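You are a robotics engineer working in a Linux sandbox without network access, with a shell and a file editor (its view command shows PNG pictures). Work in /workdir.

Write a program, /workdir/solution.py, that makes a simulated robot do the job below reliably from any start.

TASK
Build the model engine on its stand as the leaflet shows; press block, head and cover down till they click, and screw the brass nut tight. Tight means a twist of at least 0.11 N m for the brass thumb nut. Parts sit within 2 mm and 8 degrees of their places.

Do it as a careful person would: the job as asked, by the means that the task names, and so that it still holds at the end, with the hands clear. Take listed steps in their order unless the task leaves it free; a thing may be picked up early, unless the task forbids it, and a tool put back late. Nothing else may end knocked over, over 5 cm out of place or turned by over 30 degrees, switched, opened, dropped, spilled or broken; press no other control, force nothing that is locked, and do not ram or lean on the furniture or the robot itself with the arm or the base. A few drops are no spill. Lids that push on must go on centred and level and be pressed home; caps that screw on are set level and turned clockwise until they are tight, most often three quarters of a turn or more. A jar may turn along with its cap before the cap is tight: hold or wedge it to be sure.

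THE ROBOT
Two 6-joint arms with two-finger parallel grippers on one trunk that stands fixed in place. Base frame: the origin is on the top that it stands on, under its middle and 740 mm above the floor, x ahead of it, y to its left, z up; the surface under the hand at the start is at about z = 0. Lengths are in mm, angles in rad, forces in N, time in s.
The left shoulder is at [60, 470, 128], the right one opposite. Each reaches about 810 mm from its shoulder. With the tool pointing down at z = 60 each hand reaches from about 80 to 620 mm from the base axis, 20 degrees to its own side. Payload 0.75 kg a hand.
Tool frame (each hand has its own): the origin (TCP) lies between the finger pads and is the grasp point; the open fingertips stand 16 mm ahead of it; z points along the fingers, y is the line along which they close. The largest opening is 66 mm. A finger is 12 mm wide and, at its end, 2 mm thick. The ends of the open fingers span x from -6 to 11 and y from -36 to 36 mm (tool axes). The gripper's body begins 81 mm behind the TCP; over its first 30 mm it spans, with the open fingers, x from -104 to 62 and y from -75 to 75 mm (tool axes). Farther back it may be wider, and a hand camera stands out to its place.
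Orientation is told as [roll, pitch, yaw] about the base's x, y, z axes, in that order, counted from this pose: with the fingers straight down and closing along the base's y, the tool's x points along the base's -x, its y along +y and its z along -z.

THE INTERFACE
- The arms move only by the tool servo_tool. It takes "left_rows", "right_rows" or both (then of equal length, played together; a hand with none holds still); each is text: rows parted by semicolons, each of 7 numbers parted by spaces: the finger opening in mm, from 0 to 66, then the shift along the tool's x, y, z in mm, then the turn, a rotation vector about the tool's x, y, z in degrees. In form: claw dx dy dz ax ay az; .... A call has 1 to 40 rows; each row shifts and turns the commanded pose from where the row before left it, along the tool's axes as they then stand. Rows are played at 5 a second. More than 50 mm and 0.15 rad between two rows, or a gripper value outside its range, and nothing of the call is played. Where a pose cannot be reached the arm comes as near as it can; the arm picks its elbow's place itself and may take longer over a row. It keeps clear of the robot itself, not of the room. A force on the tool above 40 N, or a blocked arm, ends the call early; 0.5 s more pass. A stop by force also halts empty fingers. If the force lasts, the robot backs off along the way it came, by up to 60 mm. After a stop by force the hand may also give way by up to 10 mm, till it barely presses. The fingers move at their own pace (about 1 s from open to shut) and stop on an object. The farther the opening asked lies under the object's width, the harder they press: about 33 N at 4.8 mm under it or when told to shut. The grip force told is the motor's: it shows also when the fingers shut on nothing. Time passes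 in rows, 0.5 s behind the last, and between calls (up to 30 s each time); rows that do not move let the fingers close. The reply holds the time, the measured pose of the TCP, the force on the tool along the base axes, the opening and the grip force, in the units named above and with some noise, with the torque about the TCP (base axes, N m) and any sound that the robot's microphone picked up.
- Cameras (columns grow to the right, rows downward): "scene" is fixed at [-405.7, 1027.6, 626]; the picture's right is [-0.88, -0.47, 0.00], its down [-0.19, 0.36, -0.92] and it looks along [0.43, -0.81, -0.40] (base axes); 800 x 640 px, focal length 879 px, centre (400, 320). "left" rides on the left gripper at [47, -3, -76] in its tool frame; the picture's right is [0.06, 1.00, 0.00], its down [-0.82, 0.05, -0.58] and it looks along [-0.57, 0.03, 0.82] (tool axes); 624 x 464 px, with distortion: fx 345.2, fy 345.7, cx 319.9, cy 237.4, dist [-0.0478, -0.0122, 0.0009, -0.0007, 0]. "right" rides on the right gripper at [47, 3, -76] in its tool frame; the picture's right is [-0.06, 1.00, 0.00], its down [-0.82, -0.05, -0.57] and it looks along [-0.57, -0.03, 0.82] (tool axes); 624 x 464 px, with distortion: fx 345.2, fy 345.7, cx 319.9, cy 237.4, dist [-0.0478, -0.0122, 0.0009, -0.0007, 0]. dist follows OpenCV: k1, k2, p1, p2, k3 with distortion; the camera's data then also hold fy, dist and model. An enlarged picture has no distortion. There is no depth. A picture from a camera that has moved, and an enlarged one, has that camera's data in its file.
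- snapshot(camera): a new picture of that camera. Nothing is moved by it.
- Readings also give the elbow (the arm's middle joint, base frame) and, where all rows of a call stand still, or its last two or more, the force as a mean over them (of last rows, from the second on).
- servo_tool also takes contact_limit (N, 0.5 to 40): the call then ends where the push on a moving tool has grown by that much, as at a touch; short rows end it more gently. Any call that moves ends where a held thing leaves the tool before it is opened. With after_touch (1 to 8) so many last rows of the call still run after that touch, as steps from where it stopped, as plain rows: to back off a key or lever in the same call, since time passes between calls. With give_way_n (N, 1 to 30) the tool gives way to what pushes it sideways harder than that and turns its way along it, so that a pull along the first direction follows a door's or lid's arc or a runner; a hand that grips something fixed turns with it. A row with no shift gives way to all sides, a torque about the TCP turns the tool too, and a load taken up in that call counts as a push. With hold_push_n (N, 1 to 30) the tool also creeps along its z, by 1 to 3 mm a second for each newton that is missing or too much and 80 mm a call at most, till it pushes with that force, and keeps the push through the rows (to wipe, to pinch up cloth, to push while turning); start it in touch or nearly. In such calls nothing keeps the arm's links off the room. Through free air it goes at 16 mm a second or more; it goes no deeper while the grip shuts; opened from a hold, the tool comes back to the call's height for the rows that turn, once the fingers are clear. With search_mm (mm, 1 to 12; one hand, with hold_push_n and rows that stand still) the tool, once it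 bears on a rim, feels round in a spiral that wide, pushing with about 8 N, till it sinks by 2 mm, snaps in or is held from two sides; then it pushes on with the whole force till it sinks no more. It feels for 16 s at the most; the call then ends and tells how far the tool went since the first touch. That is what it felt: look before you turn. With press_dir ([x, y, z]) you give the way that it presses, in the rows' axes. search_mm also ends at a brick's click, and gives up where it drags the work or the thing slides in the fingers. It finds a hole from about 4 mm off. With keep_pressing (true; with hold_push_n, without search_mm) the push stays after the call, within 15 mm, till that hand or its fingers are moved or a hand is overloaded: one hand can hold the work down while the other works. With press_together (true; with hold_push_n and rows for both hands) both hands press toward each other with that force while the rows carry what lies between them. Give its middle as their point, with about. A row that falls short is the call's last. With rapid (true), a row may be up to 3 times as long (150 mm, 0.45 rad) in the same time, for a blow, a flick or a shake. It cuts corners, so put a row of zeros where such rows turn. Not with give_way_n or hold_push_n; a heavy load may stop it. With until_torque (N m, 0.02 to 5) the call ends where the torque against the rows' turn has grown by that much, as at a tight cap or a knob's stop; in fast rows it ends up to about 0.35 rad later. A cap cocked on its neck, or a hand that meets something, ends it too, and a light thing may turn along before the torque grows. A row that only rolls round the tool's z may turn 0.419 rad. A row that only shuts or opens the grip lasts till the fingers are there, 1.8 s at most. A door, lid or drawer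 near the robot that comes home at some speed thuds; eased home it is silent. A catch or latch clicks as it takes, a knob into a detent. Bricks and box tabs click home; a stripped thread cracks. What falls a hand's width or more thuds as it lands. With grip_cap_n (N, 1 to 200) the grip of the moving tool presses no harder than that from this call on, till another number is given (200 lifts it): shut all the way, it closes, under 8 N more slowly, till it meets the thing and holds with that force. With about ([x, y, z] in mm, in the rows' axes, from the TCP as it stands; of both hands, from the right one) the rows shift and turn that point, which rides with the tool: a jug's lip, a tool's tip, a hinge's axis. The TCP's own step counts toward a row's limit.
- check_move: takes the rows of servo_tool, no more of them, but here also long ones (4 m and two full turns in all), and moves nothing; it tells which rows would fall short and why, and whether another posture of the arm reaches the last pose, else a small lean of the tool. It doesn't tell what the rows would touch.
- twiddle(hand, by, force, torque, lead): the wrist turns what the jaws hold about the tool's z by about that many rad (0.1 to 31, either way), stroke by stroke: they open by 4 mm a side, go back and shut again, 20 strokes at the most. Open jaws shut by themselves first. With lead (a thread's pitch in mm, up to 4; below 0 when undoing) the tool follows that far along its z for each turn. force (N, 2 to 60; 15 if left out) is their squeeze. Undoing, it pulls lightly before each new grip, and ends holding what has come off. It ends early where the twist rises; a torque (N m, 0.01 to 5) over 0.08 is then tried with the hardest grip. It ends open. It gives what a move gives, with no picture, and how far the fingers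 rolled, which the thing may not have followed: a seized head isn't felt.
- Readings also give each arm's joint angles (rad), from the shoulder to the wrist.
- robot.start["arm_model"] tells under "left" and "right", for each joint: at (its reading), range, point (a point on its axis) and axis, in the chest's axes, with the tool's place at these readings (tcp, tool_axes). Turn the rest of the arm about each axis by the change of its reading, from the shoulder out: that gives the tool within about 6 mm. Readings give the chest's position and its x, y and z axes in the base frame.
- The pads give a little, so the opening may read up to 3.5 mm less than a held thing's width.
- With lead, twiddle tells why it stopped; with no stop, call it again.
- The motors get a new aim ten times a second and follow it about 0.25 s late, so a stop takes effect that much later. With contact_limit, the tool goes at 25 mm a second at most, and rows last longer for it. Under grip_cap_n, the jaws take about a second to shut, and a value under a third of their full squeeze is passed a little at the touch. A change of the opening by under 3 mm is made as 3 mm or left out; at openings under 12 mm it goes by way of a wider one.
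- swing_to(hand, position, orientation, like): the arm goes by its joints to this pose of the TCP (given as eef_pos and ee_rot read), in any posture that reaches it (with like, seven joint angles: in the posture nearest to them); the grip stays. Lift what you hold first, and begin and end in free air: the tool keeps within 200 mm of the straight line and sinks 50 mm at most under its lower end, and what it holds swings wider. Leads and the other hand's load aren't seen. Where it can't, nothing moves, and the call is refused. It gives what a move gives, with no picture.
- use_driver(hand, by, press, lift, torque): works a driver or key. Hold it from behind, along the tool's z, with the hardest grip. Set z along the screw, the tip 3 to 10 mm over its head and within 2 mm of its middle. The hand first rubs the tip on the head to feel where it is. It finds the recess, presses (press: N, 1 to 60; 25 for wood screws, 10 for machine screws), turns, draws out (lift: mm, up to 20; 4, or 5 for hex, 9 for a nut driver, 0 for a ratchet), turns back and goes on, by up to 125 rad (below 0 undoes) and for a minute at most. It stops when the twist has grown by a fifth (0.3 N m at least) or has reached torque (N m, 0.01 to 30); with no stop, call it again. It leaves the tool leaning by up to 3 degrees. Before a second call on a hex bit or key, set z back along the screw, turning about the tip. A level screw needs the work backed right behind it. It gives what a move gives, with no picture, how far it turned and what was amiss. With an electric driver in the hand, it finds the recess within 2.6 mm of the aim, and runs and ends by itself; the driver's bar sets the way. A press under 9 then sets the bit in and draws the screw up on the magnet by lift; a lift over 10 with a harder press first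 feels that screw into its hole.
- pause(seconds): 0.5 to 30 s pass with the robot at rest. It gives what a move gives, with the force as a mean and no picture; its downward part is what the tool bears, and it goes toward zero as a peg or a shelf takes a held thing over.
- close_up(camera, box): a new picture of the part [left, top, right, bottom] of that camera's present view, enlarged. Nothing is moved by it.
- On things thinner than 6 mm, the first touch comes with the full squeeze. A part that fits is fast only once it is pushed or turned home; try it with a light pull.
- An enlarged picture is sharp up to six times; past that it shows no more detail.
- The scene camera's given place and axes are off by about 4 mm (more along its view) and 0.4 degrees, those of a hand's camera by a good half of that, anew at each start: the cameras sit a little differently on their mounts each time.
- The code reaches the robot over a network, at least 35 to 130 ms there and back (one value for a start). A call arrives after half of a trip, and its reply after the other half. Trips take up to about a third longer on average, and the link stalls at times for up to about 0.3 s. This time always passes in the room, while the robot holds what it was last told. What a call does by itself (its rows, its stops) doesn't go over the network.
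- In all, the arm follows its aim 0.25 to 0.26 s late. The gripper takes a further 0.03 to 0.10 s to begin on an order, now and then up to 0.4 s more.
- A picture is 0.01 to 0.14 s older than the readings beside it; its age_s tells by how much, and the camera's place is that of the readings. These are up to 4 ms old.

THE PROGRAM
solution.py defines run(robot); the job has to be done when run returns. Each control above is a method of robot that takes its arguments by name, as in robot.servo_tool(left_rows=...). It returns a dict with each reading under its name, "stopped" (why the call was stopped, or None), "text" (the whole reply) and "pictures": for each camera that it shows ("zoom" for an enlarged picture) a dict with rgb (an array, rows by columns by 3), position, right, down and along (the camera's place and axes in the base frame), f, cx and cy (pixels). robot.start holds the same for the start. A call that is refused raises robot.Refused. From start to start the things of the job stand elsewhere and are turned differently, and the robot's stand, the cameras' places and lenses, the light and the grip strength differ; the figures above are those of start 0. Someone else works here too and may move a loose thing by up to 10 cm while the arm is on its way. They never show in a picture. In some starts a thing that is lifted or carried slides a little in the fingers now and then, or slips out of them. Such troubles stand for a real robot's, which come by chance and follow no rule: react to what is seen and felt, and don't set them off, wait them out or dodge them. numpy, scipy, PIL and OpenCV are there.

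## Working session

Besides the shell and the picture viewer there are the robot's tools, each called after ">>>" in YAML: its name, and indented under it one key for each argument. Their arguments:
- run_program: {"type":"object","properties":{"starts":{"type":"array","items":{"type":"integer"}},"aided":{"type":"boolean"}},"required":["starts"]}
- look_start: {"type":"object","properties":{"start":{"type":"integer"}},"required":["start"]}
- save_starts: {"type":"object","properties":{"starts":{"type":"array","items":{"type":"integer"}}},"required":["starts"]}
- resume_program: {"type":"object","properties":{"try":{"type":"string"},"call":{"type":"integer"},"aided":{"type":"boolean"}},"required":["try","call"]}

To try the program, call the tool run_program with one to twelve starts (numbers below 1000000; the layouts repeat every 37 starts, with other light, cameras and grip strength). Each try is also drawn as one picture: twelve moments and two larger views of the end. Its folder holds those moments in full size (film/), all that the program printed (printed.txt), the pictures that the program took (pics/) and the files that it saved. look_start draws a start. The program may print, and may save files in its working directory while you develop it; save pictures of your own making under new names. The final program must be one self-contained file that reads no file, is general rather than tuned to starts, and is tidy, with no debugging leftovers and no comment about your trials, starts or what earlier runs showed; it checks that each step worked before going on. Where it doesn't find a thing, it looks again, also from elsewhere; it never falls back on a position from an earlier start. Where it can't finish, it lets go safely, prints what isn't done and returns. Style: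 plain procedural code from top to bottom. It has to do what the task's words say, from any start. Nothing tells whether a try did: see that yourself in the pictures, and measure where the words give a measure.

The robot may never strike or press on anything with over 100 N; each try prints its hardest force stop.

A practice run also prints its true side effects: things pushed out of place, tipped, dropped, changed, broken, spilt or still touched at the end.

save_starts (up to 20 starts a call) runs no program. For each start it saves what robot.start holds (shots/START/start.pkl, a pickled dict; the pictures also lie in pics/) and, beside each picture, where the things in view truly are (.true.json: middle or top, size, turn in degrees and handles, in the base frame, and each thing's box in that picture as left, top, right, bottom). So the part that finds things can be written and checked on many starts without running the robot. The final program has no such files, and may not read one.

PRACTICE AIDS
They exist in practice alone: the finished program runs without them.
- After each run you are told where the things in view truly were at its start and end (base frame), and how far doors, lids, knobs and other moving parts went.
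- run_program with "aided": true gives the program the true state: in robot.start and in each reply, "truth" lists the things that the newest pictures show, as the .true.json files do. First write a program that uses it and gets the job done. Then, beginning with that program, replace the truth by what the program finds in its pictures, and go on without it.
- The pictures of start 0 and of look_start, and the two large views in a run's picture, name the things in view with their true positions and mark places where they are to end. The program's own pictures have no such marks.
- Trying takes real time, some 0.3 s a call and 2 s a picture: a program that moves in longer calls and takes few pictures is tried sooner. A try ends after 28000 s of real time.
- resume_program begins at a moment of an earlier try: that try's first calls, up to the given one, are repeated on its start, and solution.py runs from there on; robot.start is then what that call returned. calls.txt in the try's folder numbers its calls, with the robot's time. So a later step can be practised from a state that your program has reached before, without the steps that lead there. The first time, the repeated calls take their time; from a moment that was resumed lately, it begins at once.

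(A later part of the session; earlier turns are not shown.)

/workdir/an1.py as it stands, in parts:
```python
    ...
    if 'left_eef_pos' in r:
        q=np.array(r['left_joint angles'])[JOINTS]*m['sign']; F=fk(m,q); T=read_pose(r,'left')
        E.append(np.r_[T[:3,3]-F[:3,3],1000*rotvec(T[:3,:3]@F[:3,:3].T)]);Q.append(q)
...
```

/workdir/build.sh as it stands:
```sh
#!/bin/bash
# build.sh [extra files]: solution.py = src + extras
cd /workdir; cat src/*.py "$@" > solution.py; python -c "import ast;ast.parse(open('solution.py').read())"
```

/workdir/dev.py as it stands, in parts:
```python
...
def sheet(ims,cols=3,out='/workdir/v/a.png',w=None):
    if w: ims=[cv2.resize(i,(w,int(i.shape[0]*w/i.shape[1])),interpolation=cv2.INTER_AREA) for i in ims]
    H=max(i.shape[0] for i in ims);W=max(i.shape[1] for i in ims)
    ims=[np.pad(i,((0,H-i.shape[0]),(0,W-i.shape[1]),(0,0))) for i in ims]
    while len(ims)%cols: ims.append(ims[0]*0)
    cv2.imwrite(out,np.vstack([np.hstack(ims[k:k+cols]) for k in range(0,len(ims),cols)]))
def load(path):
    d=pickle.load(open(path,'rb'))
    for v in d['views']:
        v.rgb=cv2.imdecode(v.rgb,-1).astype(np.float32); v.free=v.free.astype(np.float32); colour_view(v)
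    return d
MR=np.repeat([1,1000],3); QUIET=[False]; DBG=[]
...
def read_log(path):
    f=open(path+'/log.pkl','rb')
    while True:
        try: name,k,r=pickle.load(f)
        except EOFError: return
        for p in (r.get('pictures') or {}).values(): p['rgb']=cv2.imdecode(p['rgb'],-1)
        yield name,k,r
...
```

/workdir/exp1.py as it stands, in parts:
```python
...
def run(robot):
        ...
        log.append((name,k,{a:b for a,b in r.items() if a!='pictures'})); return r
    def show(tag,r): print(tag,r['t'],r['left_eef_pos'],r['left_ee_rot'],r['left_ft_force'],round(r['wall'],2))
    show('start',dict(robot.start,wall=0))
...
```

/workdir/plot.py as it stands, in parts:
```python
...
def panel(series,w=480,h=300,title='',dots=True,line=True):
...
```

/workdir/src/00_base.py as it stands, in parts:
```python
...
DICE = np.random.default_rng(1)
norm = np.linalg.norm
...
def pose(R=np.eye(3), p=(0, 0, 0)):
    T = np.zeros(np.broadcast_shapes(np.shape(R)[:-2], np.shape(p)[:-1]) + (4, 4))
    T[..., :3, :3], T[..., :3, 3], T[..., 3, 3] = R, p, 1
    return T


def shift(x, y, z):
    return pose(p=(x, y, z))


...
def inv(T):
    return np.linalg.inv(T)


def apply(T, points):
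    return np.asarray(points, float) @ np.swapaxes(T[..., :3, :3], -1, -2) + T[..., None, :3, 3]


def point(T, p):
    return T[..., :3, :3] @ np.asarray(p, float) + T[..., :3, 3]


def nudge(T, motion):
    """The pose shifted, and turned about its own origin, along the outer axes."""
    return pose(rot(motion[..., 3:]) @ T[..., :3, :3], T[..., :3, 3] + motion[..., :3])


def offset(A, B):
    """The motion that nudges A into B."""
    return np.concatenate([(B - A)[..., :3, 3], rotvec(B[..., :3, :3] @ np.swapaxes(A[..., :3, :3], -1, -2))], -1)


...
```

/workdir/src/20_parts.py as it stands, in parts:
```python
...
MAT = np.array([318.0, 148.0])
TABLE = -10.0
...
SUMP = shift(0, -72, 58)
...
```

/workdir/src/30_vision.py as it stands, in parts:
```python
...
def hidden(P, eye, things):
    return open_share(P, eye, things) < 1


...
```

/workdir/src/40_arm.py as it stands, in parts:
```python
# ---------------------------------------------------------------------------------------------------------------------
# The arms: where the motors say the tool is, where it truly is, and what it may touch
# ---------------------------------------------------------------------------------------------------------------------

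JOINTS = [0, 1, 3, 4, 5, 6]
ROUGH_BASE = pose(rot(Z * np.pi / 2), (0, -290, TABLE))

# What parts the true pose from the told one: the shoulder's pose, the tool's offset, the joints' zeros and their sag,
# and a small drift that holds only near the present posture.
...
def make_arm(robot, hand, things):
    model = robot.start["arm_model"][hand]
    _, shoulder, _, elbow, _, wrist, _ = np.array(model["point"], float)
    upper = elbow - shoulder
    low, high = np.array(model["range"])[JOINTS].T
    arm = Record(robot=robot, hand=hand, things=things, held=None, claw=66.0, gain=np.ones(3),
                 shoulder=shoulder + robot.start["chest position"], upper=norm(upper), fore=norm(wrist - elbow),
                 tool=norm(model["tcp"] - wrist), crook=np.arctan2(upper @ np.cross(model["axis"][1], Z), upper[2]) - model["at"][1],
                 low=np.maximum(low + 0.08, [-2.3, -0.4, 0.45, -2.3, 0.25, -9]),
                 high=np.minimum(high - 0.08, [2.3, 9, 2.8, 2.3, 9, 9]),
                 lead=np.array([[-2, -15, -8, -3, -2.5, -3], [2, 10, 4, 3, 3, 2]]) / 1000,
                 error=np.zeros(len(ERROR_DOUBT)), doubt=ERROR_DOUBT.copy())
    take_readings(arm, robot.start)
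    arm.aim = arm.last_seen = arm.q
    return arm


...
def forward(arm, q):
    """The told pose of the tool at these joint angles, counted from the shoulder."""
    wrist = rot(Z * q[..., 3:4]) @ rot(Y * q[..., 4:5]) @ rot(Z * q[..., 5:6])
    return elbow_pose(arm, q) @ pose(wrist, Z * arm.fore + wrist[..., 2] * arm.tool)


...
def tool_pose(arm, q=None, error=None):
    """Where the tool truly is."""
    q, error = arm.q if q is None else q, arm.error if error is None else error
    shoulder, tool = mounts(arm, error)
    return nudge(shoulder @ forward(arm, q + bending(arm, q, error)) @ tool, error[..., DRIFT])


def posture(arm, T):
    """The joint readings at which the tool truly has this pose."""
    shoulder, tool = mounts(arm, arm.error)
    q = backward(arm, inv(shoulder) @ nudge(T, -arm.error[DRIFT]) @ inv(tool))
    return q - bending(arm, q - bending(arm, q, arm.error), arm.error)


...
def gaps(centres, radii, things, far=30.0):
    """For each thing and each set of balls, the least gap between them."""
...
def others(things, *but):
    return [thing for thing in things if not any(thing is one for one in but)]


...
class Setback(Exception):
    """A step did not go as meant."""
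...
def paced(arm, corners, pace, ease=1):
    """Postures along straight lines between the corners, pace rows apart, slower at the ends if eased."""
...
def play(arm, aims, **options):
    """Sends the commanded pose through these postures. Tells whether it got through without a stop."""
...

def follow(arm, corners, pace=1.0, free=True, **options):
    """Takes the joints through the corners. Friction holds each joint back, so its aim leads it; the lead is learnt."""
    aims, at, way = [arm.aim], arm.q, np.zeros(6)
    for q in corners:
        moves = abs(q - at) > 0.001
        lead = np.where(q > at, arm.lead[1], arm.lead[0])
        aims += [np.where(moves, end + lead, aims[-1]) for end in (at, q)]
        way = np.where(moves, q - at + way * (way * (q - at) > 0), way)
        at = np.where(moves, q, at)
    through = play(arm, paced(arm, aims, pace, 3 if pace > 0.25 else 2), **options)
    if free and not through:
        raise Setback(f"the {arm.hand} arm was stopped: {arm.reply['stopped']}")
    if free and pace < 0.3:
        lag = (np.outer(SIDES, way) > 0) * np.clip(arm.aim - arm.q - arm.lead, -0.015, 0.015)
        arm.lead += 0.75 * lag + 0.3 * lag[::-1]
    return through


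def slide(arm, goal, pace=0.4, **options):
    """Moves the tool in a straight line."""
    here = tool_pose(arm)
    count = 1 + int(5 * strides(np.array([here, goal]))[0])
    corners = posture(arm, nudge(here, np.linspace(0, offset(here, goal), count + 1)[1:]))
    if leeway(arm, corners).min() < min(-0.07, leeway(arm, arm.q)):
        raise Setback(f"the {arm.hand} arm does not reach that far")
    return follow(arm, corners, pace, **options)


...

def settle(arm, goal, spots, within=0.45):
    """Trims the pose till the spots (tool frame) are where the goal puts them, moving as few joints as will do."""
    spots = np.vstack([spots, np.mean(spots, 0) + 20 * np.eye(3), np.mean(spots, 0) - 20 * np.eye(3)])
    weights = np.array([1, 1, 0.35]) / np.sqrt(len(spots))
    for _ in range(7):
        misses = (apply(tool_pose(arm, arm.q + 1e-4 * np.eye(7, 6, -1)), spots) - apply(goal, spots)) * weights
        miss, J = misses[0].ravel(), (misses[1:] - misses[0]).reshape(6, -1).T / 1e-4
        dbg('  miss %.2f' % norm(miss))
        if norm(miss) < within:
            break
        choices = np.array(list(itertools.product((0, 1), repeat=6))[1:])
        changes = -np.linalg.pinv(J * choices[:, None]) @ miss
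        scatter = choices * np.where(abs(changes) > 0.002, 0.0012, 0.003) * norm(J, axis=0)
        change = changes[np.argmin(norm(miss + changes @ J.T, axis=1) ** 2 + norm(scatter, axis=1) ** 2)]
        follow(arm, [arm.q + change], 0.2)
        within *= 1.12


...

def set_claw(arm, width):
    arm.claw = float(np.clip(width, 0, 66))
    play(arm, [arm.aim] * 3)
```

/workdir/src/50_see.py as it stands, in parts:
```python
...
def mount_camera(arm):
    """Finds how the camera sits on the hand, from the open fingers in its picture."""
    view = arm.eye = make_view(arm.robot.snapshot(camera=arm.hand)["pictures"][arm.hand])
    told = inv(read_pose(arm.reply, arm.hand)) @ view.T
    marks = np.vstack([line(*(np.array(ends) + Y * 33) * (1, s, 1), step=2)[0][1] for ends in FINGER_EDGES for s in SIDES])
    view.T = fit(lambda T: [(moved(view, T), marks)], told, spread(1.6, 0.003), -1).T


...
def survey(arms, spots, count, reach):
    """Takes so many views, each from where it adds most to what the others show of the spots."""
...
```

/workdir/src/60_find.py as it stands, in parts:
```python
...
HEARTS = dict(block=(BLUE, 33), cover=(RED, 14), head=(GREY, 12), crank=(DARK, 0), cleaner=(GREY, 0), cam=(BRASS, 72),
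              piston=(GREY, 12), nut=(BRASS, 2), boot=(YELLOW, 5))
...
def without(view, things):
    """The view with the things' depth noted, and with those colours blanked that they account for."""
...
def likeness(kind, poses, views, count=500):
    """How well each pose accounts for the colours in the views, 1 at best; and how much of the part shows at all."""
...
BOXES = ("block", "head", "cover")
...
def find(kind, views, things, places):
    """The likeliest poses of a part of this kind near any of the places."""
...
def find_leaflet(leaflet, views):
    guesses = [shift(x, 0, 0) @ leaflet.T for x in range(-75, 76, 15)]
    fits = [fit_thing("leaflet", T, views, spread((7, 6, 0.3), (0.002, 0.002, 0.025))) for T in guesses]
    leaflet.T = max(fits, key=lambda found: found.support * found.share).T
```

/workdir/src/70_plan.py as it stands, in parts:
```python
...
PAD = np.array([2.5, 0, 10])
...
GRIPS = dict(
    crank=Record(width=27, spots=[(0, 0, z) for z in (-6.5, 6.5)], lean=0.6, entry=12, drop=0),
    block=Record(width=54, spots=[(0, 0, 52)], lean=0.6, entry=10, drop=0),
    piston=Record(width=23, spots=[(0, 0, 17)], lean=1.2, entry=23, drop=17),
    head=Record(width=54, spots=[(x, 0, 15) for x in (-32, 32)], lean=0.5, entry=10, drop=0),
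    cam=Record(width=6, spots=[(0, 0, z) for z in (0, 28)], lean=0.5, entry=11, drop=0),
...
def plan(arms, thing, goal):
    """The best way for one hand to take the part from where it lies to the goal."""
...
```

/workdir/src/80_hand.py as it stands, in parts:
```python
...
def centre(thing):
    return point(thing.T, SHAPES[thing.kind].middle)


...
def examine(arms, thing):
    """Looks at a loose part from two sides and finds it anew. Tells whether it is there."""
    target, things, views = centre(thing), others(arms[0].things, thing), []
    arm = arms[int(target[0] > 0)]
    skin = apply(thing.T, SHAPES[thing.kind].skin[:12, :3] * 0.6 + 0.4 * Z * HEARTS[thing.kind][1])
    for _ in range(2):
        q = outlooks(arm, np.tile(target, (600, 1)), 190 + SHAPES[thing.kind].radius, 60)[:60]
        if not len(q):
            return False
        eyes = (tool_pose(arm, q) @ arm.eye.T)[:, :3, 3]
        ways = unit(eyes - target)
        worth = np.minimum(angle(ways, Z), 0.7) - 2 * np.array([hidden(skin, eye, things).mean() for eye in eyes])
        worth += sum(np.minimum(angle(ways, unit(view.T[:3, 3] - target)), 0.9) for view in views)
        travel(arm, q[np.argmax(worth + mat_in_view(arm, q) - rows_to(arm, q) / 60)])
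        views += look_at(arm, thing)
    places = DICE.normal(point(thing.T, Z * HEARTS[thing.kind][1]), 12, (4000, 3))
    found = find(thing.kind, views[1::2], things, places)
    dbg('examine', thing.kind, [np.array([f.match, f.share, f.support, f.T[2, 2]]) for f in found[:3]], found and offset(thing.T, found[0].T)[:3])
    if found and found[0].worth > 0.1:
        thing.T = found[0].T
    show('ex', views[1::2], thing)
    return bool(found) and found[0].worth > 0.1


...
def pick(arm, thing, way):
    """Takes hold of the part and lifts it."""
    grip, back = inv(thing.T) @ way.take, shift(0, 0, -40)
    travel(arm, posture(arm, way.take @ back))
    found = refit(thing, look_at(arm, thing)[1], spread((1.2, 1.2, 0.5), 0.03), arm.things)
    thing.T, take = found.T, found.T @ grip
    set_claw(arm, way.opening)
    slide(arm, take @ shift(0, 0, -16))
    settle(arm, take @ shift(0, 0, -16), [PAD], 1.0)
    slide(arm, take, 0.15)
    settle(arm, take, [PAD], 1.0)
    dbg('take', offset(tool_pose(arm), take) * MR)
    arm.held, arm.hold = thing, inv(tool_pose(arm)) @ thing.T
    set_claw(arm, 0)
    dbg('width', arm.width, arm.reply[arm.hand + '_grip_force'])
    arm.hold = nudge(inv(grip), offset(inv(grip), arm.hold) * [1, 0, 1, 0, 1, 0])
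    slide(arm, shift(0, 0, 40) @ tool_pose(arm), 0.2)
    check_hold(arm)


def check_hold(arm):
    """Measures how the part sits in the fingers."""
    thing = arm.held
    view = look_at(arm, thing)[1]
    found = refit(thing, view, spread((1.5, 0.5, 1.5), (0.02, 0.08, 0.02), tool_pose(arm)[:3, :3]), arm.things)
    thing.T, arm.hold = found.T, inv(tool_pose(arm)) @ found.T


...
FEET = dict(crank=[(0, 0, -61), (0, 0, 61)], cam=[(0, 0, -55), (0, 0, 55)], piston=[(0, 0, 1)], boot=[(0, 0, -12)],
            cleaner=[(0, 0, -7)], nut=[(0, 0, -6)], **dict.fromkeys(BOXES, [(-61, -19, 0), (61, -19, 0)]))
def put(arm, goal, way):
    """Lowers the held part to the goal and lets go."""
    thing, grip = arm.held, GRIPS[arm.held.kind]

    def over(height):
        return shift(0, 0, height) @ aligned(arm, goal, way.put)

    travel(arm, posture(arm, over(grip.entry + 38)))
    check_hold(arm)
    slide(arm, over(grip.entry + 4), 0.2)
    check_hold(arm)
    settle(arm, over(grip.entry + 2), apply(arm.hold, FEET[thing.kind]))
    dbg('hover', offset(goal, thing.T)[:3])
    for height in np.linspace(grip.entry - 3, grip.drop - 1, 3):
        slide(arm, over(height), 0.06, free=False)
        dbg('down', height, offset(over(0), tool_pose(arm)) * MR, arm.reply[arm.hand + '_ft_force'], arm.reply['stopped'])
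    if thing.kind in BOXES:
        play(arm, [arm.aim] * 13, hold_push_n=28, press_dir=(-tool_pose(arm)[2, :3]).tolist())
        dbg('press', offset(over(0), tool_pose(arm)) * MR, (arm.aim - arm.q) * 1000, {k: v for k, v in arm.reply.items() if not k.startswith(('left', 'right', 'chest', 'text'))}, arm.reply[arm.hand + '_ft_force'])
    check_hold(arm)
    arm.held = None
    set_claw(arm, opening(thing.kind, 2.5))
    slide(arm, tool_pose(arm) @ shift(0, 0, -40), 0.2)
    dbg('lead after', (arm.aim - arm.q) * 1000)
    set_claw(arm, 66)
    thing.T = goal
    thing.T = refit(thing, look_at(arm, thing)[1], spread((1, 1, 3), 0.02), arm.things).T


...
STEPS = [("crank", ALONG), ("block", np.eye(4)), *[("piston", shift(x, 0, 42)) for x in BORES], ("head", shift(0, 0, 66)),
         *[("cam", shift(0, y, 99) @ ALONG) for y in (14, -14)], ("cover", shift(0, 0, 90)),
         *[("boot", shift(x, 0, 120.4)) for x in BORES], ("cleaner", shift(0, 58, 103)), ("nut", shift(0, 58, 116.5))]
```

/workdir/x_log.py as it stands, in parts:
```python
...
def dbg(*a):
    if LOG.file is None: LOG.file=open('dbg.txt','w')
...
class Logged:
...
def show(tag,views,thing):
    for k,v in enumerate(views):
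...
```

```bash
cd /workdir && cat plot.py; cat > t1.py <<'E'
exec(open('dev.py').read())
def pan(series,title,w=300,h=230):
    im=np.full((h,w,3),255,np.uint8); A=np.vstack([np.c_[x,y] for x,y in series]); lo,hi=A.min(0),A.max(0)
    f=lambda x,y:(np.c_[10+(x-lo[0])/(hi[0]-lo[0])*(w-20),h-10-(y-lo[1])/(hi[1]-lo[1]+1e-9)*(h-35)]).astype(np.int32)
    for (x,y),c in zip(series,[(200,0,0),(0,0,220),(0,150,0)]): cv2.polylines(im,[f(x,y)],False,c,1,cv2.LINE_AA)
    cv2.putText(im,'%s x %.0f..%.0f y %.1f..%.1f'%(title,lo[0],hi[0],lo[1],hi[1]),(3,14),0,.42,(0,0,0),1,cv2.LINE_AA); return im
ims=[];S=np.array([-1,1,1,-1,1,-1])
for s in 10,7,3:
    D=pickle.load(open(f'runs/015_start{s}/exp.pkl','rb')); A=np.array([d.aim for d in D]); Q=np.array([d.q for d in D]); J=np.array([d.r['left_joint angles'] for d in D])[:,JOINTS]*S
    for j in range(6): ims.append(pan([((A-A[0])[:,j]*1e3,(Q-A[0])[:,j]*1e3),((A-A[0])[:,j]*1e3,(J-A[0])[:,j]*1e3)],f'{s} j{j}'))
    a=make_arm(Record(start=next(read_log(f'runs/015_start{s}'))[2]),'left',[]); a.error=D[30].err
    T=np.array([d.T for d in D])
    for nm,q in ('pose',Q),('joint',J),('mean',(Q+J)/2): print(s,nm,(offset(tool_pose(a,q),T)*MR).std(0))
    if s!=3:
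      for k in range(6): ims.append(pan([(np.arange(len(D)),(offset(tool_pose(a,q),T)*MR)[:,k]) for q in (Q,J)],'true-read %d'%k))
    Jac=offset(forward(a,Q[0]),forward(a,Q[0]+1e-4*np.eye(6)))/1e-4
    tau=np.array([Jac@np.r_[np.array(d.r['left_ft_force'])/1e3,d.r['left_torque']] for d in D])
    print('K',np.array([np.polyfit((A-J)[:,j],tau[:,j],1) for j in range(6)]).T)
sheet(ims,6)
E
python t1.py | tail -16
```

```text
import numpy as np,cv2
COL=[(255,0,0),(0,0,255),(0,150,0),(0,0,0),(200,0,200),(0,160,200)]
def panel(series,w=480,h=300,title='',dots=True,line=True):
    im=np.full((h,w,3),255,np.uint8)
    xs=np.hstack([s[0] for s in series]);ys=np.hstack([s[1] for s in series])
    x0,x1,y0,y1=xs.min(),xs.max()+1e-9,ys.min(),ys.max()+1e-9
    f=lambda x,y:(int(40+(x-x0)/(x1-x0)*(w-50)),int(h-20-(y-y0)/(y1-y0)*(h-35)))
    for y in np.linspace(y0,y1,5): cv2.line(im,f(x0,y),f(x1,y),(225,)*3); cv2.putText(im,'%.3g'%y,(0,f(x0,y)[1]+3),0,.35,(0,0,0))
    for x in np.linspace(x0,x1,5): cv2.putText(im,'%.3g'%x,(f(x,y0)[0]-12,h-4),0,.35,(0,0,0))
    for s,c in zip(series,COL*5):
        P=[f(*p) for p in zip(*s)]
        if line: cv2.polylines(im,[np.array(P,np.int32)],False,c,1,cv2.LINE_AA)
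        if dots:
            for p in P: cv2.circle(im,p,1,c,-1)
    cv2.putText(im,title,(45,11),0,.4,(0,0,0)); return im
def grid(ps,cols,out):
    while len(ps)%cols: ps.append(np.zeros_like(ps[0]))
    cv2.imwrite(out,np.vstack([np.hstack(ps[k:k+cols]) for k in range(0,len(ps),cols)]))
10 pose [0.11 0.14 0.12 0.54 0.63 0.7 ]
10 joint [0.18 0.27 0.36 0.87 0.93 0.56]
10 mean [0.11 0.16 0.18 0.53 0.59 0.42]
K [[ -51.66  -66.27   74.06  -27.91 -194.34   -3.35]
 [  -0.04   -1.46   -0.35   -0.03   -0.93   -0.  ]]
7 pose [0.17 0.1  0.12 0.62 0.69 0.62]
7 joint [0.21 0.34 0.34 0.64 1.04 0.96]
7 mean [0.15 0.18 0.17 0.39 0.71 0.63]
K [[ -48.75  -79.75  -28.53  -47.97 -130.51   -4.39]
 [   0.02   -1.2    -0.66    0.04   -0.17   -0.01]]
3 pose [0.11 0.14 0.14 0.56 0.66 0.65]
3 joint [0.19 0.29 0.37 0.69 1.04 0.82]
3 mean [0.1  0.14 0.22 0.46 0.61 0.57]
K [[-46.71 -69.16  42.4  -29.82 -88.68  -2.46]
 [ -0.06  -0.97   0.28  -0.08  -0.11  -0.  ]]
```

View /workdir/v/a.png

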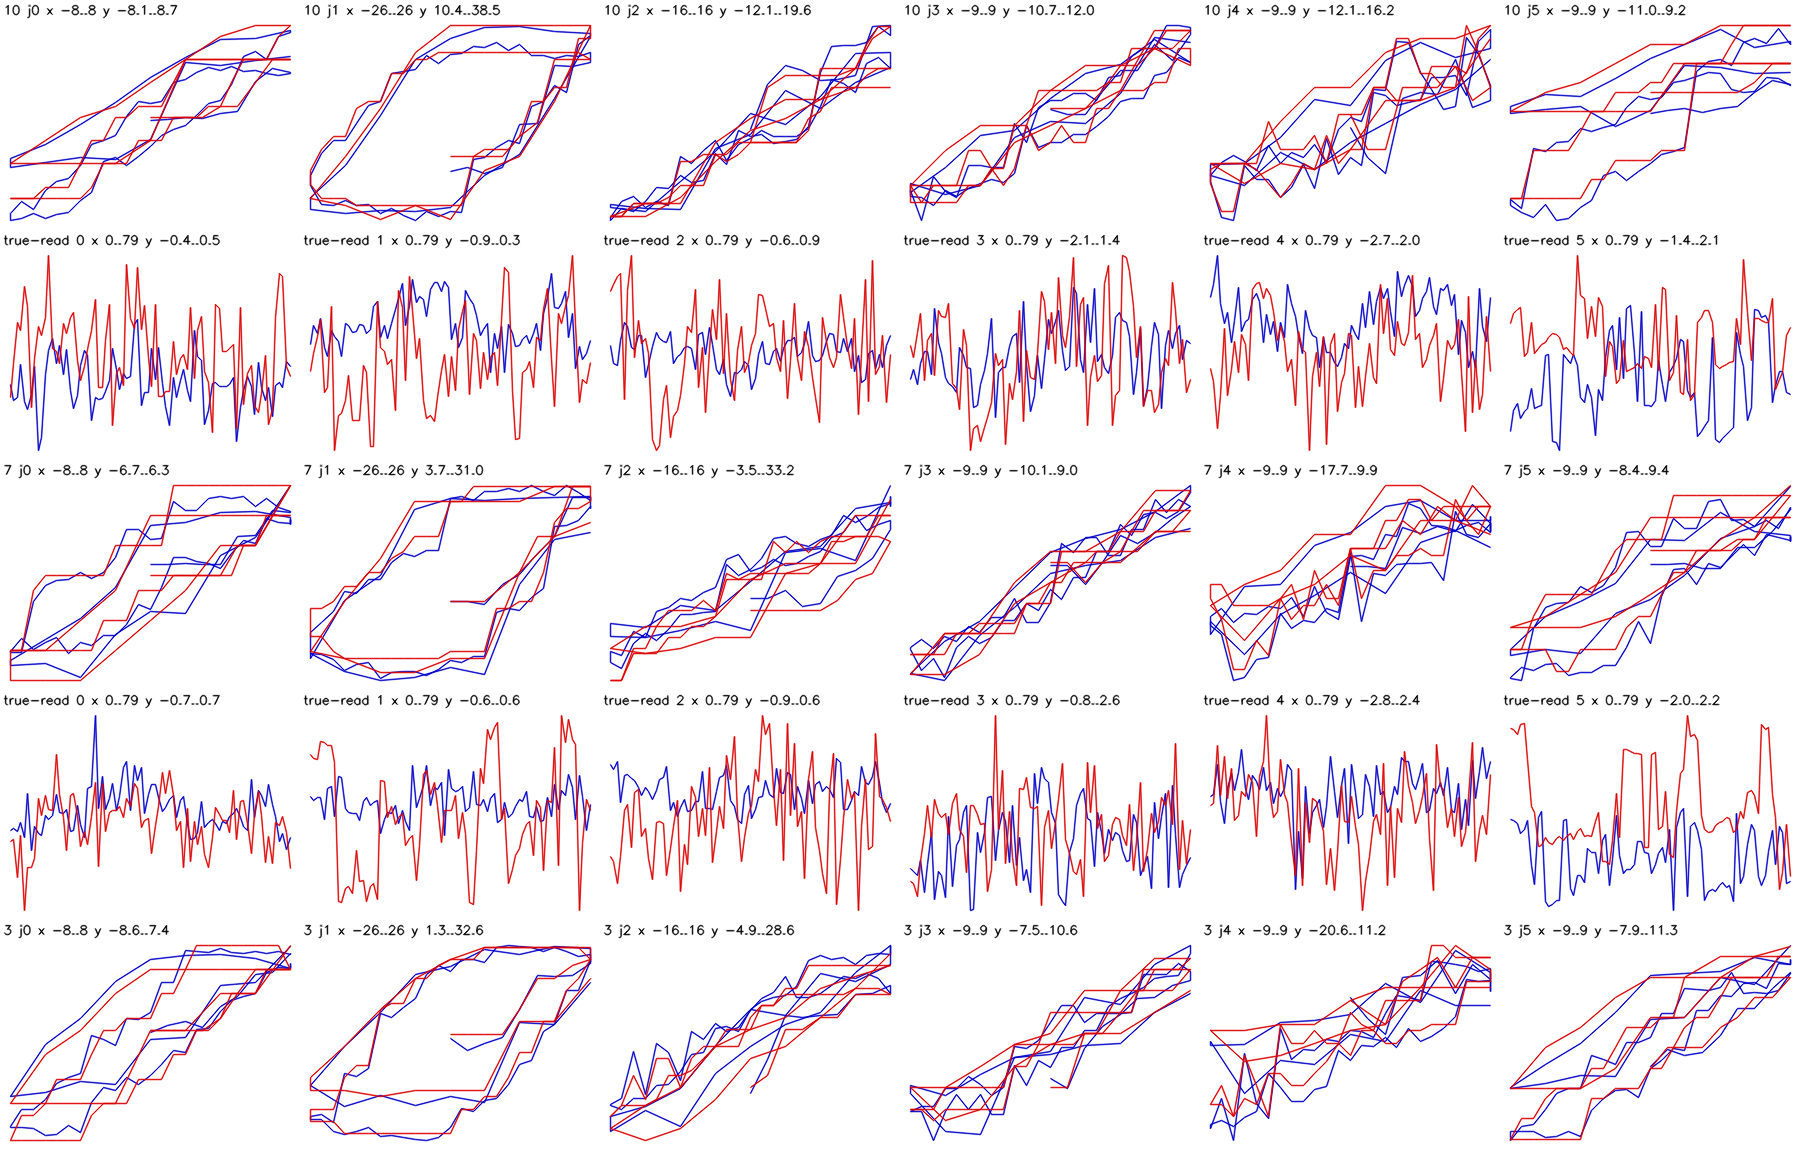

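```bash
cd /workdir && cat > t1.py <<'E'
exec(open('dev.py').read()); from plot import *
ims=[];S=np.array([-1,1,1,-1,1,-1])
for s in 10,7,3:
    D=pickle.load(open(f'runs/015_start{s}/exp.pkl','rb')); A=np.array([d.aim for d in D]); Q=np.array([d.q for d in D]); J=np.array([d.r['left_joint angles'] for d in D])[:,JOINTS]*S
    n=np.arange(len(D)); M=(Q+J)/2
    a=make_arm(Record(start=next(read_log(f'runs/015_start{s}'))[2]),'left',[])
    if s!=3:
      for j in range(6): ims.append(panel([(n,(M-A[0])[:,j]*1e3),(n,(A-A[0])[:,j]*1e3)],640,230,f'{s} j{j}'))
    print(np.diff(M[58:63],axis=0)*1e3)
    dd=np.diff(M[9:59],2,axis=0); print(np.corrcoef(dd.T)[4], np.diff(offset(forward(a,A[0]),forward(a,Q[9:59]))*MR,2,axis=0).std(0)/6**.5)
sheet(ims,3)
E
python t1.py
```

```text
[[ 0.    0.01  0.32  0.   -0.33  0.01]
 [ 0.    1.01  0.32 -1.   -0.33  0.01]
 [ 0.    0.01  0.48  0.   -0.49  0.01]
 [ 0.09  0.09  0.17  0.   -0.26  0.1 ]]
[ 0.15  0.52 -0.15  0.47  1.   -0.01] [0.21 0.5  0.62 3.03 1.33 1.05]
[[ 0.    0.01  0.32  0.   -0.33  0.02]
 [ 0.13 -0.11  0.35  0.01 -0.23  0.15]
 [-0.15  0.8  -1.    0.36  1.11 -0.23]
 [ 0.22  0.98  0.36  0.01 -0.33  0.25]]
[-0.16  0.43 -0.18  0.22  1.   -0.37] [0.27 0.48 0.54 2.9  1.31 0.45]
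[[ 0.13 -0.11  0.36  0.01  0.76  0.13]
 [ 0.09  0.09  0.18  0.   -0.27  0.1 ]
 [ 0.    1.01  0.32  0.   -0.33  0.01]
 [-0.2   0.99 -1.65  0.39  1.57 -0.24]]
[-0.05  0.72 -0.69  0.17  1.   -0.09] [0.25 0.36 0.52 2.65 1.28 0.54]
```

View /workdir/v/a.png

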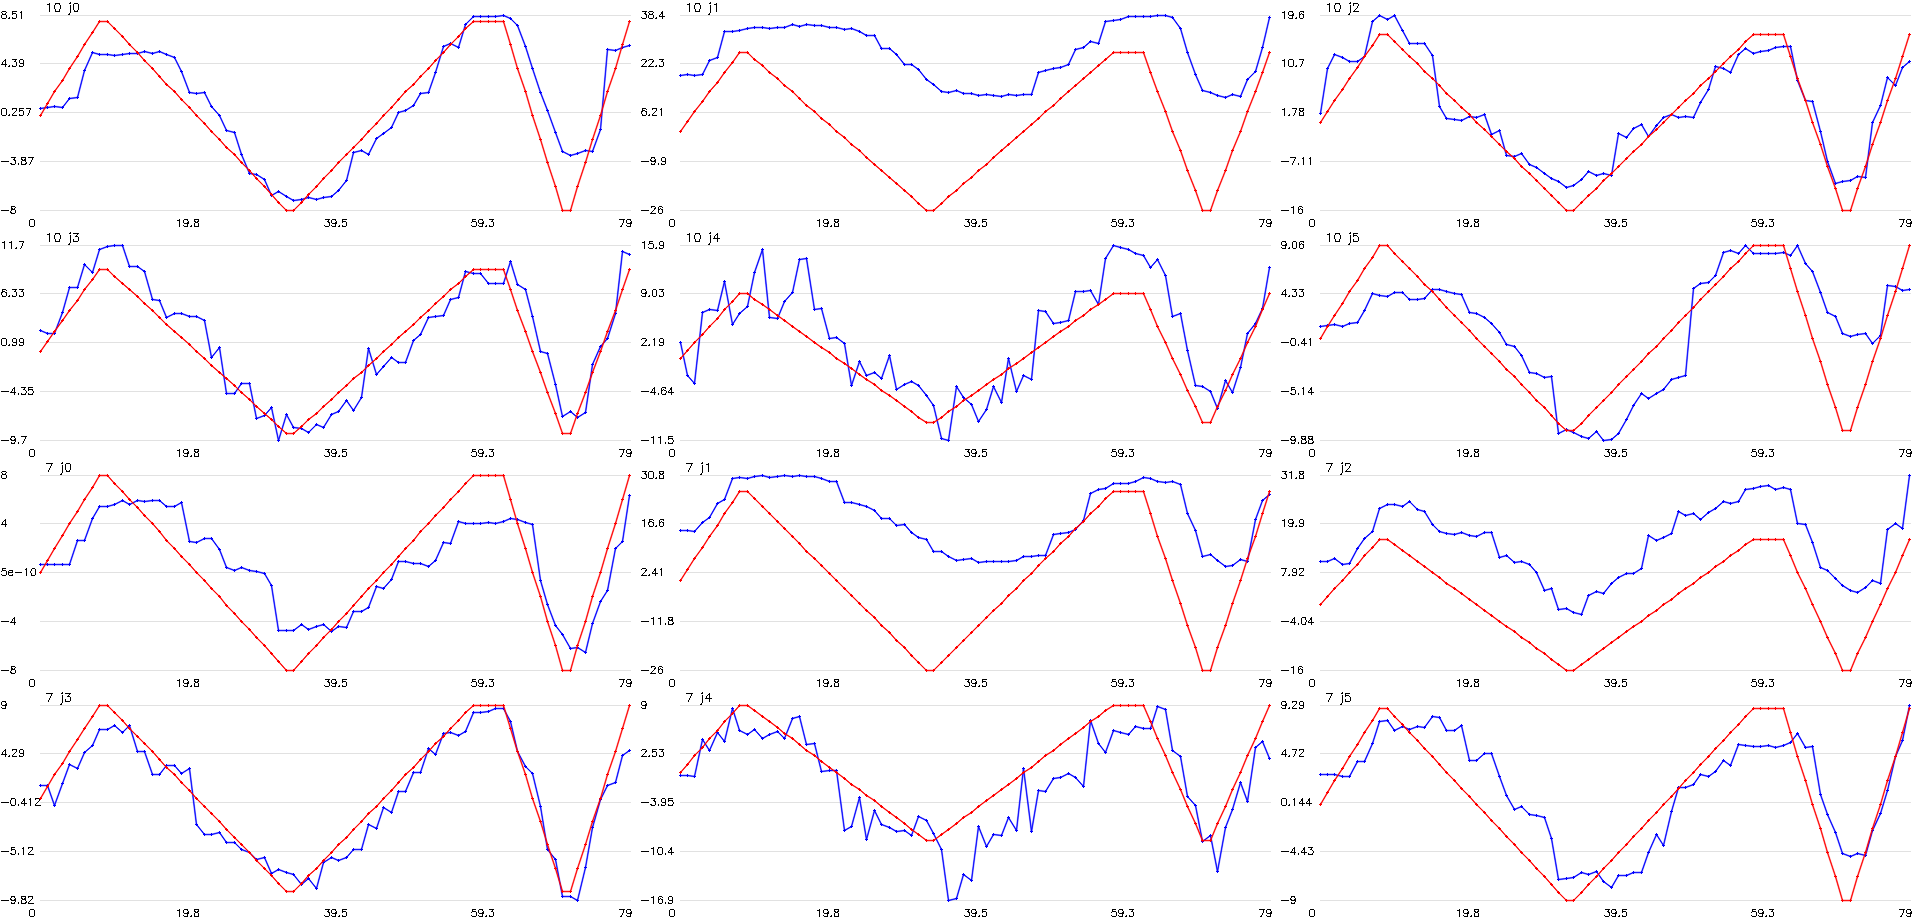

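```bash
cd /workdir && python - <<'E'
s=open('src/40_arm.py').read()
s=s.replace("""                 lead=np.array([[-2, -15, -8, -3, -2.5, -3], [2, 10, 4, 3, 3, 2]]) / 1000,
""","""                 bias=np.array([0, -0.008, 0, 0, 0, 0]),
""")
s=s.replace("""JOINTS = [0, 1, 3, 4, 5, 6]
""","""JOINTS = [0, 1, 3, 4, 5, 6]
FRICTION = np.array([1.5, 12, 2.5, 1.2, 1.2, 2.5]) / 1000  # How far each joint trails its aim.
STIFFNESS = np.array([45, 265, 227, 15, 37, 10]) * 1000  # N mm for each rad.
""")
a=s.index("def follow"); b=s.index("def slide")
s=s[:a]+'''def follow(arm, corners, pace=1.0, free=True, **options):
    """Takes the joints through the corners. Each aim leads by the friction, and by a bias that is learnt in free air."""
    aims, at = [arm.aim], arm.q
    for q in corners:
        moves = abs(q - at) > 0.0005
        aims += [np.where(moves, end + arm.bias + FRICTION * np.sign(q - at), aims[-1]) for end in (at, q)]
        at = np.where(moves, q, at)
    asked = at != arm.q
    through = play(arm, paced(arm, aims, pace, 3 if pace > 0.25 else 2), **options)
    if free and not through:
        raise Setback(f"the {arm.hand} arm was stopped: {arm.reply['stopped']}")
    if free:
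        arm.bias += (0.5 if pace < 0.3 else 0.3) * asked * np.clip(at - arm.q, -0.03, 0.03)
    return through


'''+s[b:]
a=s.index("def settle"); b=s.index("def set_claw")
s=s[:a]+'''def trim(arm, goal, spots):
    """How far the spots (tool frame) are from where the goal puts them, and the posture that brings them there.

    The shoulder sticks worst, so it stays still if a slight lean of the tool will do instead.
    """
    spots = np.vstack([spots, np.mean(spots, 0) + 25 * np.eye(3), np.mean(spots, 0) - 25 * np.eye(3)])
    weights = np.array([1, 1, 0.35]) / np.sqrt(len(spots))
    misses = (apply(tool_pose(arm, arm.q + 1e-4 * np.eye(7, 6, -1)), spots) - apply(goal, spots)) * weights
    miss, J = misses[0].ravel(), (misses[1:] - misses[0]).reshape(6, -1).T / 1e-4
    change = -np.linalg.pinv(J * [1, 0, 1, 1, 1, 1]) @ miss
    if norm(miss + J @ change) > 0.22:
        change = -np.linalg.pinv(J) @ miss
    return norm(miss), arm.q + change


def settle(arm, goal, spots, within=0.45):
    for count in range(10):
        miss, q = trim(arm, goal, spots)
        dbg('  miss %.2f' % miss)
        if miss < within * 1.08 ** count:
            break
        follow(arm, [q], 0.2)


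def push(arm, rest, force, spot):
    """Aims beyond the resting aim, so that the spot (tool frame) presses with this force and no other."""
    J = np.diff(point(tool_pose(arm, arm.q + 1e-4 * np.tri(7, 6, -1)), spot), axis=0) / 1e-4
    return play(arm, paced(arm, [arm.aim, rest + J @ force / STIFFNESS], 0.1))


'''+s[b:]
open('src/40_arm.py','w').write(s)

s=open('src/80_hand.py').read()
s=s.replace("""    if found and found[0].worth > 0.1:
        thing.T = found[0].T
    show('ex', views[1::2], thing)
    return bool(found) and found[0].worth > 0.1
""","""    there = bool(found) and found[0].match > 0.2 and found[0].share > 0.38
    if there:
        thing.T = found[0].T
    show('ex', views[1::2], thing)
    return there
""")
s=s.replace("""    thing.T, take = found.T, found.T @ grip
""","""    if found.match < 0.05 or found.share < 0.38:
        raise Setback(f"the {thing.kind} is not where it was")
    thing.T, take = found.T, found.T @ grip
""")
s=s.replace("slide(arm, take @ shift(0, 0, -16))\n","slide(arm, take @ shift(0, 0, -16), 0.25)\n").replace("[PAD], 1.0)\n    slide","[PAD], 1.3)\n    slide")
s=s.replace("""    arm.hold = nudge(inv(grip)""","""    if abs(arm.width - GRIPS[thing.kind].width) > 4:
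        arm.held = None
        raise Setback(f"the fingers missed the {thing.kind}")
    arm.hold = nudge(inv(grip)""")
a=s.index("    for height in np.linspace(grip.entry - 3"); b=s.index("    check_hold(arm)\n    arm.held = None")
s=s[:a]+'''    for height in np.linspace(grip.entry - 3, grip.drop - 1, 2 + (grip.entry - grip.drop) // 10):
        follow(arm, [trim(arm, over(height), apply(arm.hold, FEET[thing.kind]))[1]], 0.06, free=False)
        dbg('down', height, offset(over(0), tool_pose(arm)) * MR, arm.reply[arm.hand + '_ft_force'], arm.reply['stopped'], arm.reply.get('heard'))
    if thing.kind in BOXES:
        rest = arm.aim
        for force in 8, 16, 22, 27, 32:
            push(arm, rest, -Z * force, PAD)
            dbg('press', force, offset(over(0), tool_pose(arm)) * MR, arm.reply.get('heard'), arm.reply['stopped'], arm.reply[arm.hand + '_ft_force'])
            if arm.reply.get('heard') or arm.reply['stopped']:
                break
        push(arm, rest, 0 * Z, PAD)
'''+s[b:]
s=s.replace("    dbg('lead after', (arm.aim - arm.q) * 1000)\n","")
a=s.index("ALONG = "); steps=s[a:]; s=s[:a]
open('src/80_hand.py','w').write(s)
open('src/90_job.py','w').write('''# ---------------------------------------------------------------------------------------------------------------------
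# The job
# ---------------------------------------------------------------------------------------------------------------------

'''+steps+'''def loose(things, kind=None):
    return [thing for thing in things if thing.kind in HEARTS and not thing.landmark and kind in (None, thing.kind)]


def take_stock(things, views, low, high):
    """Strikes out the loose parts that the views belie, and finds the missing ones between the two corners."""
    for thing in loose(things):
        if likeness(thing.kind, thing.T[None], views)[0][0] < -0.1:
            things[:] = others(things, thing)
    views = [without(view, things) for view in views]
    places = DICE.uniform((*low, -6), (*high, 55), (150000, 3))
    places = places[gaps(places[:, None], np.zeros(1), things).min(0) > 2]
    for kind in HEARTS:
        wanted = sum(step[0] == kind for step in STEPS)
        for _ in range(wanted + 1):
            if sum(thing.kind == kind for thing in things) < wanted:
                found = find(kind, views, things, places)
                dbg('stock', kind, found and (found[0].T[:3, 3], round(found[0].worth, 2)))
                if found and found[0].worth > 0.13:
                    things.append(Record(kind=kind, T=found[0].T, landmark=False))
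                    views = [without(view, things[-1:]) for view in views]


def floor_spots(things, low, high):
    spots = DICE.uniform((*low, 5), (*high, 5), (400, 3))
    return spots[~hidden(spots, np.array([0, -60, 500]), [one for one in things if one.kind not in HEARTS])]


WORKSPACE = np.array([(-490, -330), (490, 270)])


def search(arms, near=None):
    """Looks for the parts anew: round one place, or all over the table."""
    things = arms[0].things
    if near is None:
        spots = np.vstack([floor_spots(things, *WORKSPACE), floor_spots(things, -MAT - 40, MAT + 40)])
        views = survey(arms, spots, 12, 330)
        things[:] = others(things, *loose(things))
        take_stock(things, views, *WORKSPACE)
    else:
        corners = np.clip(near[:2] + [[-150], [150]], *WORKSPACE)
        take_stock(things, survey([arms[int(near[0] > 0)]], floor_spots(things, *corners), 5, 280), *corners)


def get_bearings(robot):
    """Sets up both arms, and finds the mat, the leaflet and the parts."""
    things = [Record(kind=kind, T=T, landmark=kind in ("mat", "stand")) for kind, T in dict(
        room=np.eye(4), robot=ROUGH_BASE, leaflet=shift(0, 175, TABLE), mat=np.eye(4), stand=SUMP).items()]
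    arms = [make_arm(robot, hand, things) for hand in ("left", "right")]
    for arm, other in zip(arms, arms[::-1]):
        arm.other = other
        mount_camera(arm)
    inner = floor_spots(things, -MAT - 40, MAT + 40)
    views = survey(arms, inner, 4, 400)
    things[1].T = pose(ROUGH_BASE[:3, :3], ROUGH_BASE[:3, 3] + np.mean([arm.error[:3] for arm in arms], 0))
    views += survey(arms[::-1], np.vstack([inner, floor_spots(things, *WORKSPACE)]), 10, 340)
    find_leaflet(things[2], views)
    take_stock(things, views, *WORKSPACE)
    return arms


def next_part(arms, kind, seat):
    """The handiest loose part of this kind, freshly looked at."""
    things = arms[0].things
    if not loose(things, kind):
        search(arms)
    if not loose(things, kind):
        raise Setback(f"no loose {kind} is to be seen")
    thing = min(loose(things, kind), key=lambda one: plan(arms, one, shift(0, 0, GRIPS[kind].drop) @ seat).cost)
    if not examine(arms, thing):
        things[:] = others(things, thing)
        search(arms, centre(thing))
        raise Setback(f"the {kind} has moved")
    return thing


def back_off(arms):
    for arm in arms:
        if arm.claw < 66:
            arm.held = None
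            set_claw(arm, arm.width + 8)
            slide(arm, tool_pose(arm) @ shift(0, 0, -40), 0.2, free=False)
            set_claw(arm, 66)


def fit_part(arms, kind, seat):
    for _ in range(6):
        try:
            thing = next_part(arms, kind, seat)
            way = plan(arms, thing, shift(0, 0, GRIPS[kind].drop) @ seat)
            dbg('PLAN', kind, way.cost)
            if way.cost > 40:
                return False
            dbg(way.arm.hand, posture(way.arm, way.take), posture(way.arm, way.put))
            pick(way.arm, thing, way)
            put(way.arm, seat, way)
            thing.landmark = True
            if kind in BOXES:
                thing.T = seat
            return True
        except Setback as setback:
            dbg('SETBACK', setback)
            back_off(arms)
    return False


def run(robot):
    arms = get_bearings(robot)
    for kind, seat in STEPS:
        fit_part(arms, kind, SUMP @ seat)
''')
E
cat > x_try.py <<'E'
_run,_fit_part=run,fit_part
def save_state(arms):
    pickle.dump(([Record(**{k:v for k,v in vars(a).items() if k not in('robot','other','things')}) for a in arms],arms[0].things),open('state%d.pkl'%LOG.n,'wb'))
def fit_part(arms,kind,seat):
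    for a in arms: a.eye.rgb=a.eye.rgb.astype(np.uint8)
    dbg('=== STEP',kind); save_state(arms); r=_fit_part(arms,kind,seat)
    if kind=='nut': save_state(arms)
    return r
def run(robot): _run(Logged(robot)); dbg('END cpu %.0f'%time.process_time())
E
./build.sh x_log.py x_try.py
```

```text
(no output)
```

>>> run_program:
  starts: [10,7]
  aided: true

```text
start 10: the program ran to its end; ended at 1140 s after 789 calls; force stops 0; side effects: motor filter broken; picture: runs/016_start10/film.png
truly, at the start (base frame, mm): crankshaft middle [285.0, 223.0, 34.0], turned -90.0 degrees; piston middle [212.0, 327.0, 23.0], turned -114.0 degrees; piston middle [212.0, 242.0, 36.0], turned -90.0 degrees; piston middle [162.0, 119.0, 23.0], turned -4.0 degrees; piston middle [455.0, 246.0, 22.0], turned -141.0 degrees; camshaft middle [258.0, -208.0, 25.0], turned -90.0 degrees; camshaft middle [308.0, -208.0, 25.0], turned -90.0 degrees; spark plug boot middle [353.0, -188.0, 23.0], turned -142.0 degrees; spark plug boot middle [474.0, -298.0, 13.0], turned 30.0 degrees; spark plug boot middle [225.0, -202.0, 23.0], turned -122.0 degrees; spark plug boot middle [212.0, -312.0, 23.0], turned 96.0 degrees; air cleaner middle [382.0, -275.0, 17.0], turned 169.0 degrees; cylinder block middle [390.0, 223.0, 48.0], turned -90.0 degrees; cylinder head middle [411.0, 45.0, 39.0], turned -90.0 degrees; cam cover middle [420.0, -135.0, 24.0], turned -90.0 degrees; brass thumb nut middle [355.0, -68.0, 17.0], turned 9.0 degrees
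truly, at the end (base frame, mm): crankshaft middle [248.0, 4.0, 68.0], turned -90.0 degrees; piston middle [453.0, 245.0, 22.0], turned -142.0 degrees; camshaft middle [233.0, -3.0, 167.0], turned -90.0 degrees; camshaft middle [261.0, -5.0, 167.0], turned -90.0 degrees; spark plug boot middle [247.0, 47.0, 189.0], turned 130.0 degrees; spark plug boot middle [247.0, -38.0, 189.0], turned -22.0 degrees; spark plug boot middle [247.0, -10.0, 189.0], turned 102.0 degrees; spark plug boot middle [247.0, 18.0, 189.0], turned -91.0 degrees; air cleaner middle [-9055.0, 13046.0, -60733.0], turned 169.0 degrees; cylinder block middle [247.0, 4.0, 106.0], turned -90.0 degrees; cylinder head middle [270.0, 4.0, 163.0], turned -90.0 degrees; cam cover middle [247.0, 4.0, 172.0], turned -90.0 degrees; brass thumb nut middle [305.0, 4.0, 189.0], turned -67.0 degrees; engine stand middle [262.0, 4.0, 76.0], turned -90.0 degrees; engine project board middle [320.0, 5.0, 20.0], turned -90.0 degrees; engine leaflet middle [588.0, -12.0, 133.0], turned -90.0 degrees

start 7: the program crashed; ended at 576 s after 405 calls; force stops 3, the hardest at 40 N; side effects: none; picture: runs/016_start7/film.png
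truly, at the start (base frame, mm): crankshaft middle [285.0, 223.0, 34.0], turned -90.0 degrees; piston middle [212.0, 290.0, 36.0], turned -90.0 degrees; piston middle [212.0, 242.0, 36.0], turned -90.0 degrees; piston middle [179.0, 152.0, 22.0], turned -19.0 degrees; piston middle [378.0, 324.0, 22.0], turned 81.0 degrees; camshaft middle [258.0, -208.0, 25.0], turned -90.0 degrees; camshaft middle [361.0, -148.0, 19.0], turned -87.0 degrees; spark plug boot middle [230.0, -114.0, 23.0], turned 56.0 degrees; spark plug boot middle [365.0, -26.0, 23.0], turned 74.0 degrees; spark plug boot middle [202.0, -214.0, 25.0], turned -90.0 degrees; spark plug boot middle [223.0, -258.0, 23.0], turned 0.0 degrees; air cleaner middle [442.0, -297.0, 17.0], turned -66.0 degrees; cylinder block middle [390.0, 223.0, 48.0], turned -90.0 degrees; cylinder head middle [409.0, 68.0, 39.0], turned 95.0 degrees; cam cover middle [420.0, -135.0, 24.0], turned -90.0 degrees; brass thumb nut middle [354.0, -309.0, 17.0], turned -37.0 degrees
truly, at the end (base frame, mm): crankshaft middle [248.0, 19.0, 68.0], turned -88.0 degrees; piston middle [266.0, 67.0, 145.0], turned 176.0 degrees; piston middle [247.0, 61.0, 110.0], turned 160.0 degrees; camshaft middle [264.0, -3.0, 178.0], turned -94.0 degrees; camshaft middle [10.0, -66.0, 9.0], turned -132.0 degrees; spark plug boot middle [230.0, -113.0, 23.0], turned 56.0 degrees; spark plug boot middle [365.0, -25.0, 23.0], turned 74.0 degrees; spark plug boot middle [202.0, -213.0, 25.0], turned -90.0 degrees; spark plug boot middle [223.0, -257.0, 23.0], turned 0.0 degrees; air cleaner middle [442.0, -296.0, 17.0], turned -66.0 degrees; cylinder block middle [248.0, 18.0, 106.0], turned -88.0 degrees; cylinder head middle [281.0, 4.0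, 176.0], turned -100.0 degrees; cam cover middle [420.0, -134.0, 24.0], turned -90.0 degrees; brass thumb nut middle [354.0, -308.0, 17.0], turned -37.0 degrees; engine stand middle [263.0, 19.0, 76.0], turned -88.0 degrees; engine project board middle [320.0, 6.0, 20.0], turned -90.0 degrees
Traceback (most recent call last):
  File "solution.py", line 1487, in run
    def run(robot): _run(Logged(robot)); dbg('END cpu %.0f'%time.process_time())
                    ~~~~^^^^^^^^^^^^^^^
  File "solution.py", line 1455, in run
    fit_part(arms, kind, SUMP @ seat)
    ~~~~~~~~^^^^^^^^^^^^^^^^^^^^^^^^^
  File "solution.py", line 1484, in fit_part
    dbg('=== STEP',kind); save_state(arms); r=_fit_part(arms,kind,seat)
                                              ~~~~~~~~~^^^^^^^^^^^^^^^^
  File "solution.py", line 1434, in fit_part
    thing = next_part(arms, kind, seat)
  File "solution.py", line 1417, in next_part
    search(arms, centre(thing))
    ~~~~~~^^^^^^^^^^^^^^^^^^^^^
  File "solution.py", line 1387, in search
    take_stock(things, survey([arms[int(near[0] > 0)]], floor_spots(things, *corners), 5, 280), *corners)
    ~~~~~~~~~~^^^^^^^^^^^^^^^^^^^^^^^^^^^^^^^^^^^^^^^^^^^^^^^^^^^^^^^^^^^^^^^^^^^^^^^^^^^^^^^^^^^^^^^^^^^
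  File "solution.py", line 1362, in take_stock
    found = find(kind, views, things, places)
  File "solution.py", line 1092, in find
    places = places[votes(views, places, paint) > 0.4]
                    ~~~~~^^^^^^^^^^^^^^^^^^^^^^
  File "solution.py", line 1086, in votes
    return LIKES[paint, seen].sum(0) / (np.sum(seen > 0, 0) + 1)
           ~~~~~^^^^^^^^^^^^^
IndexError: arrays used as indices must be of integer (or boolean) type
```

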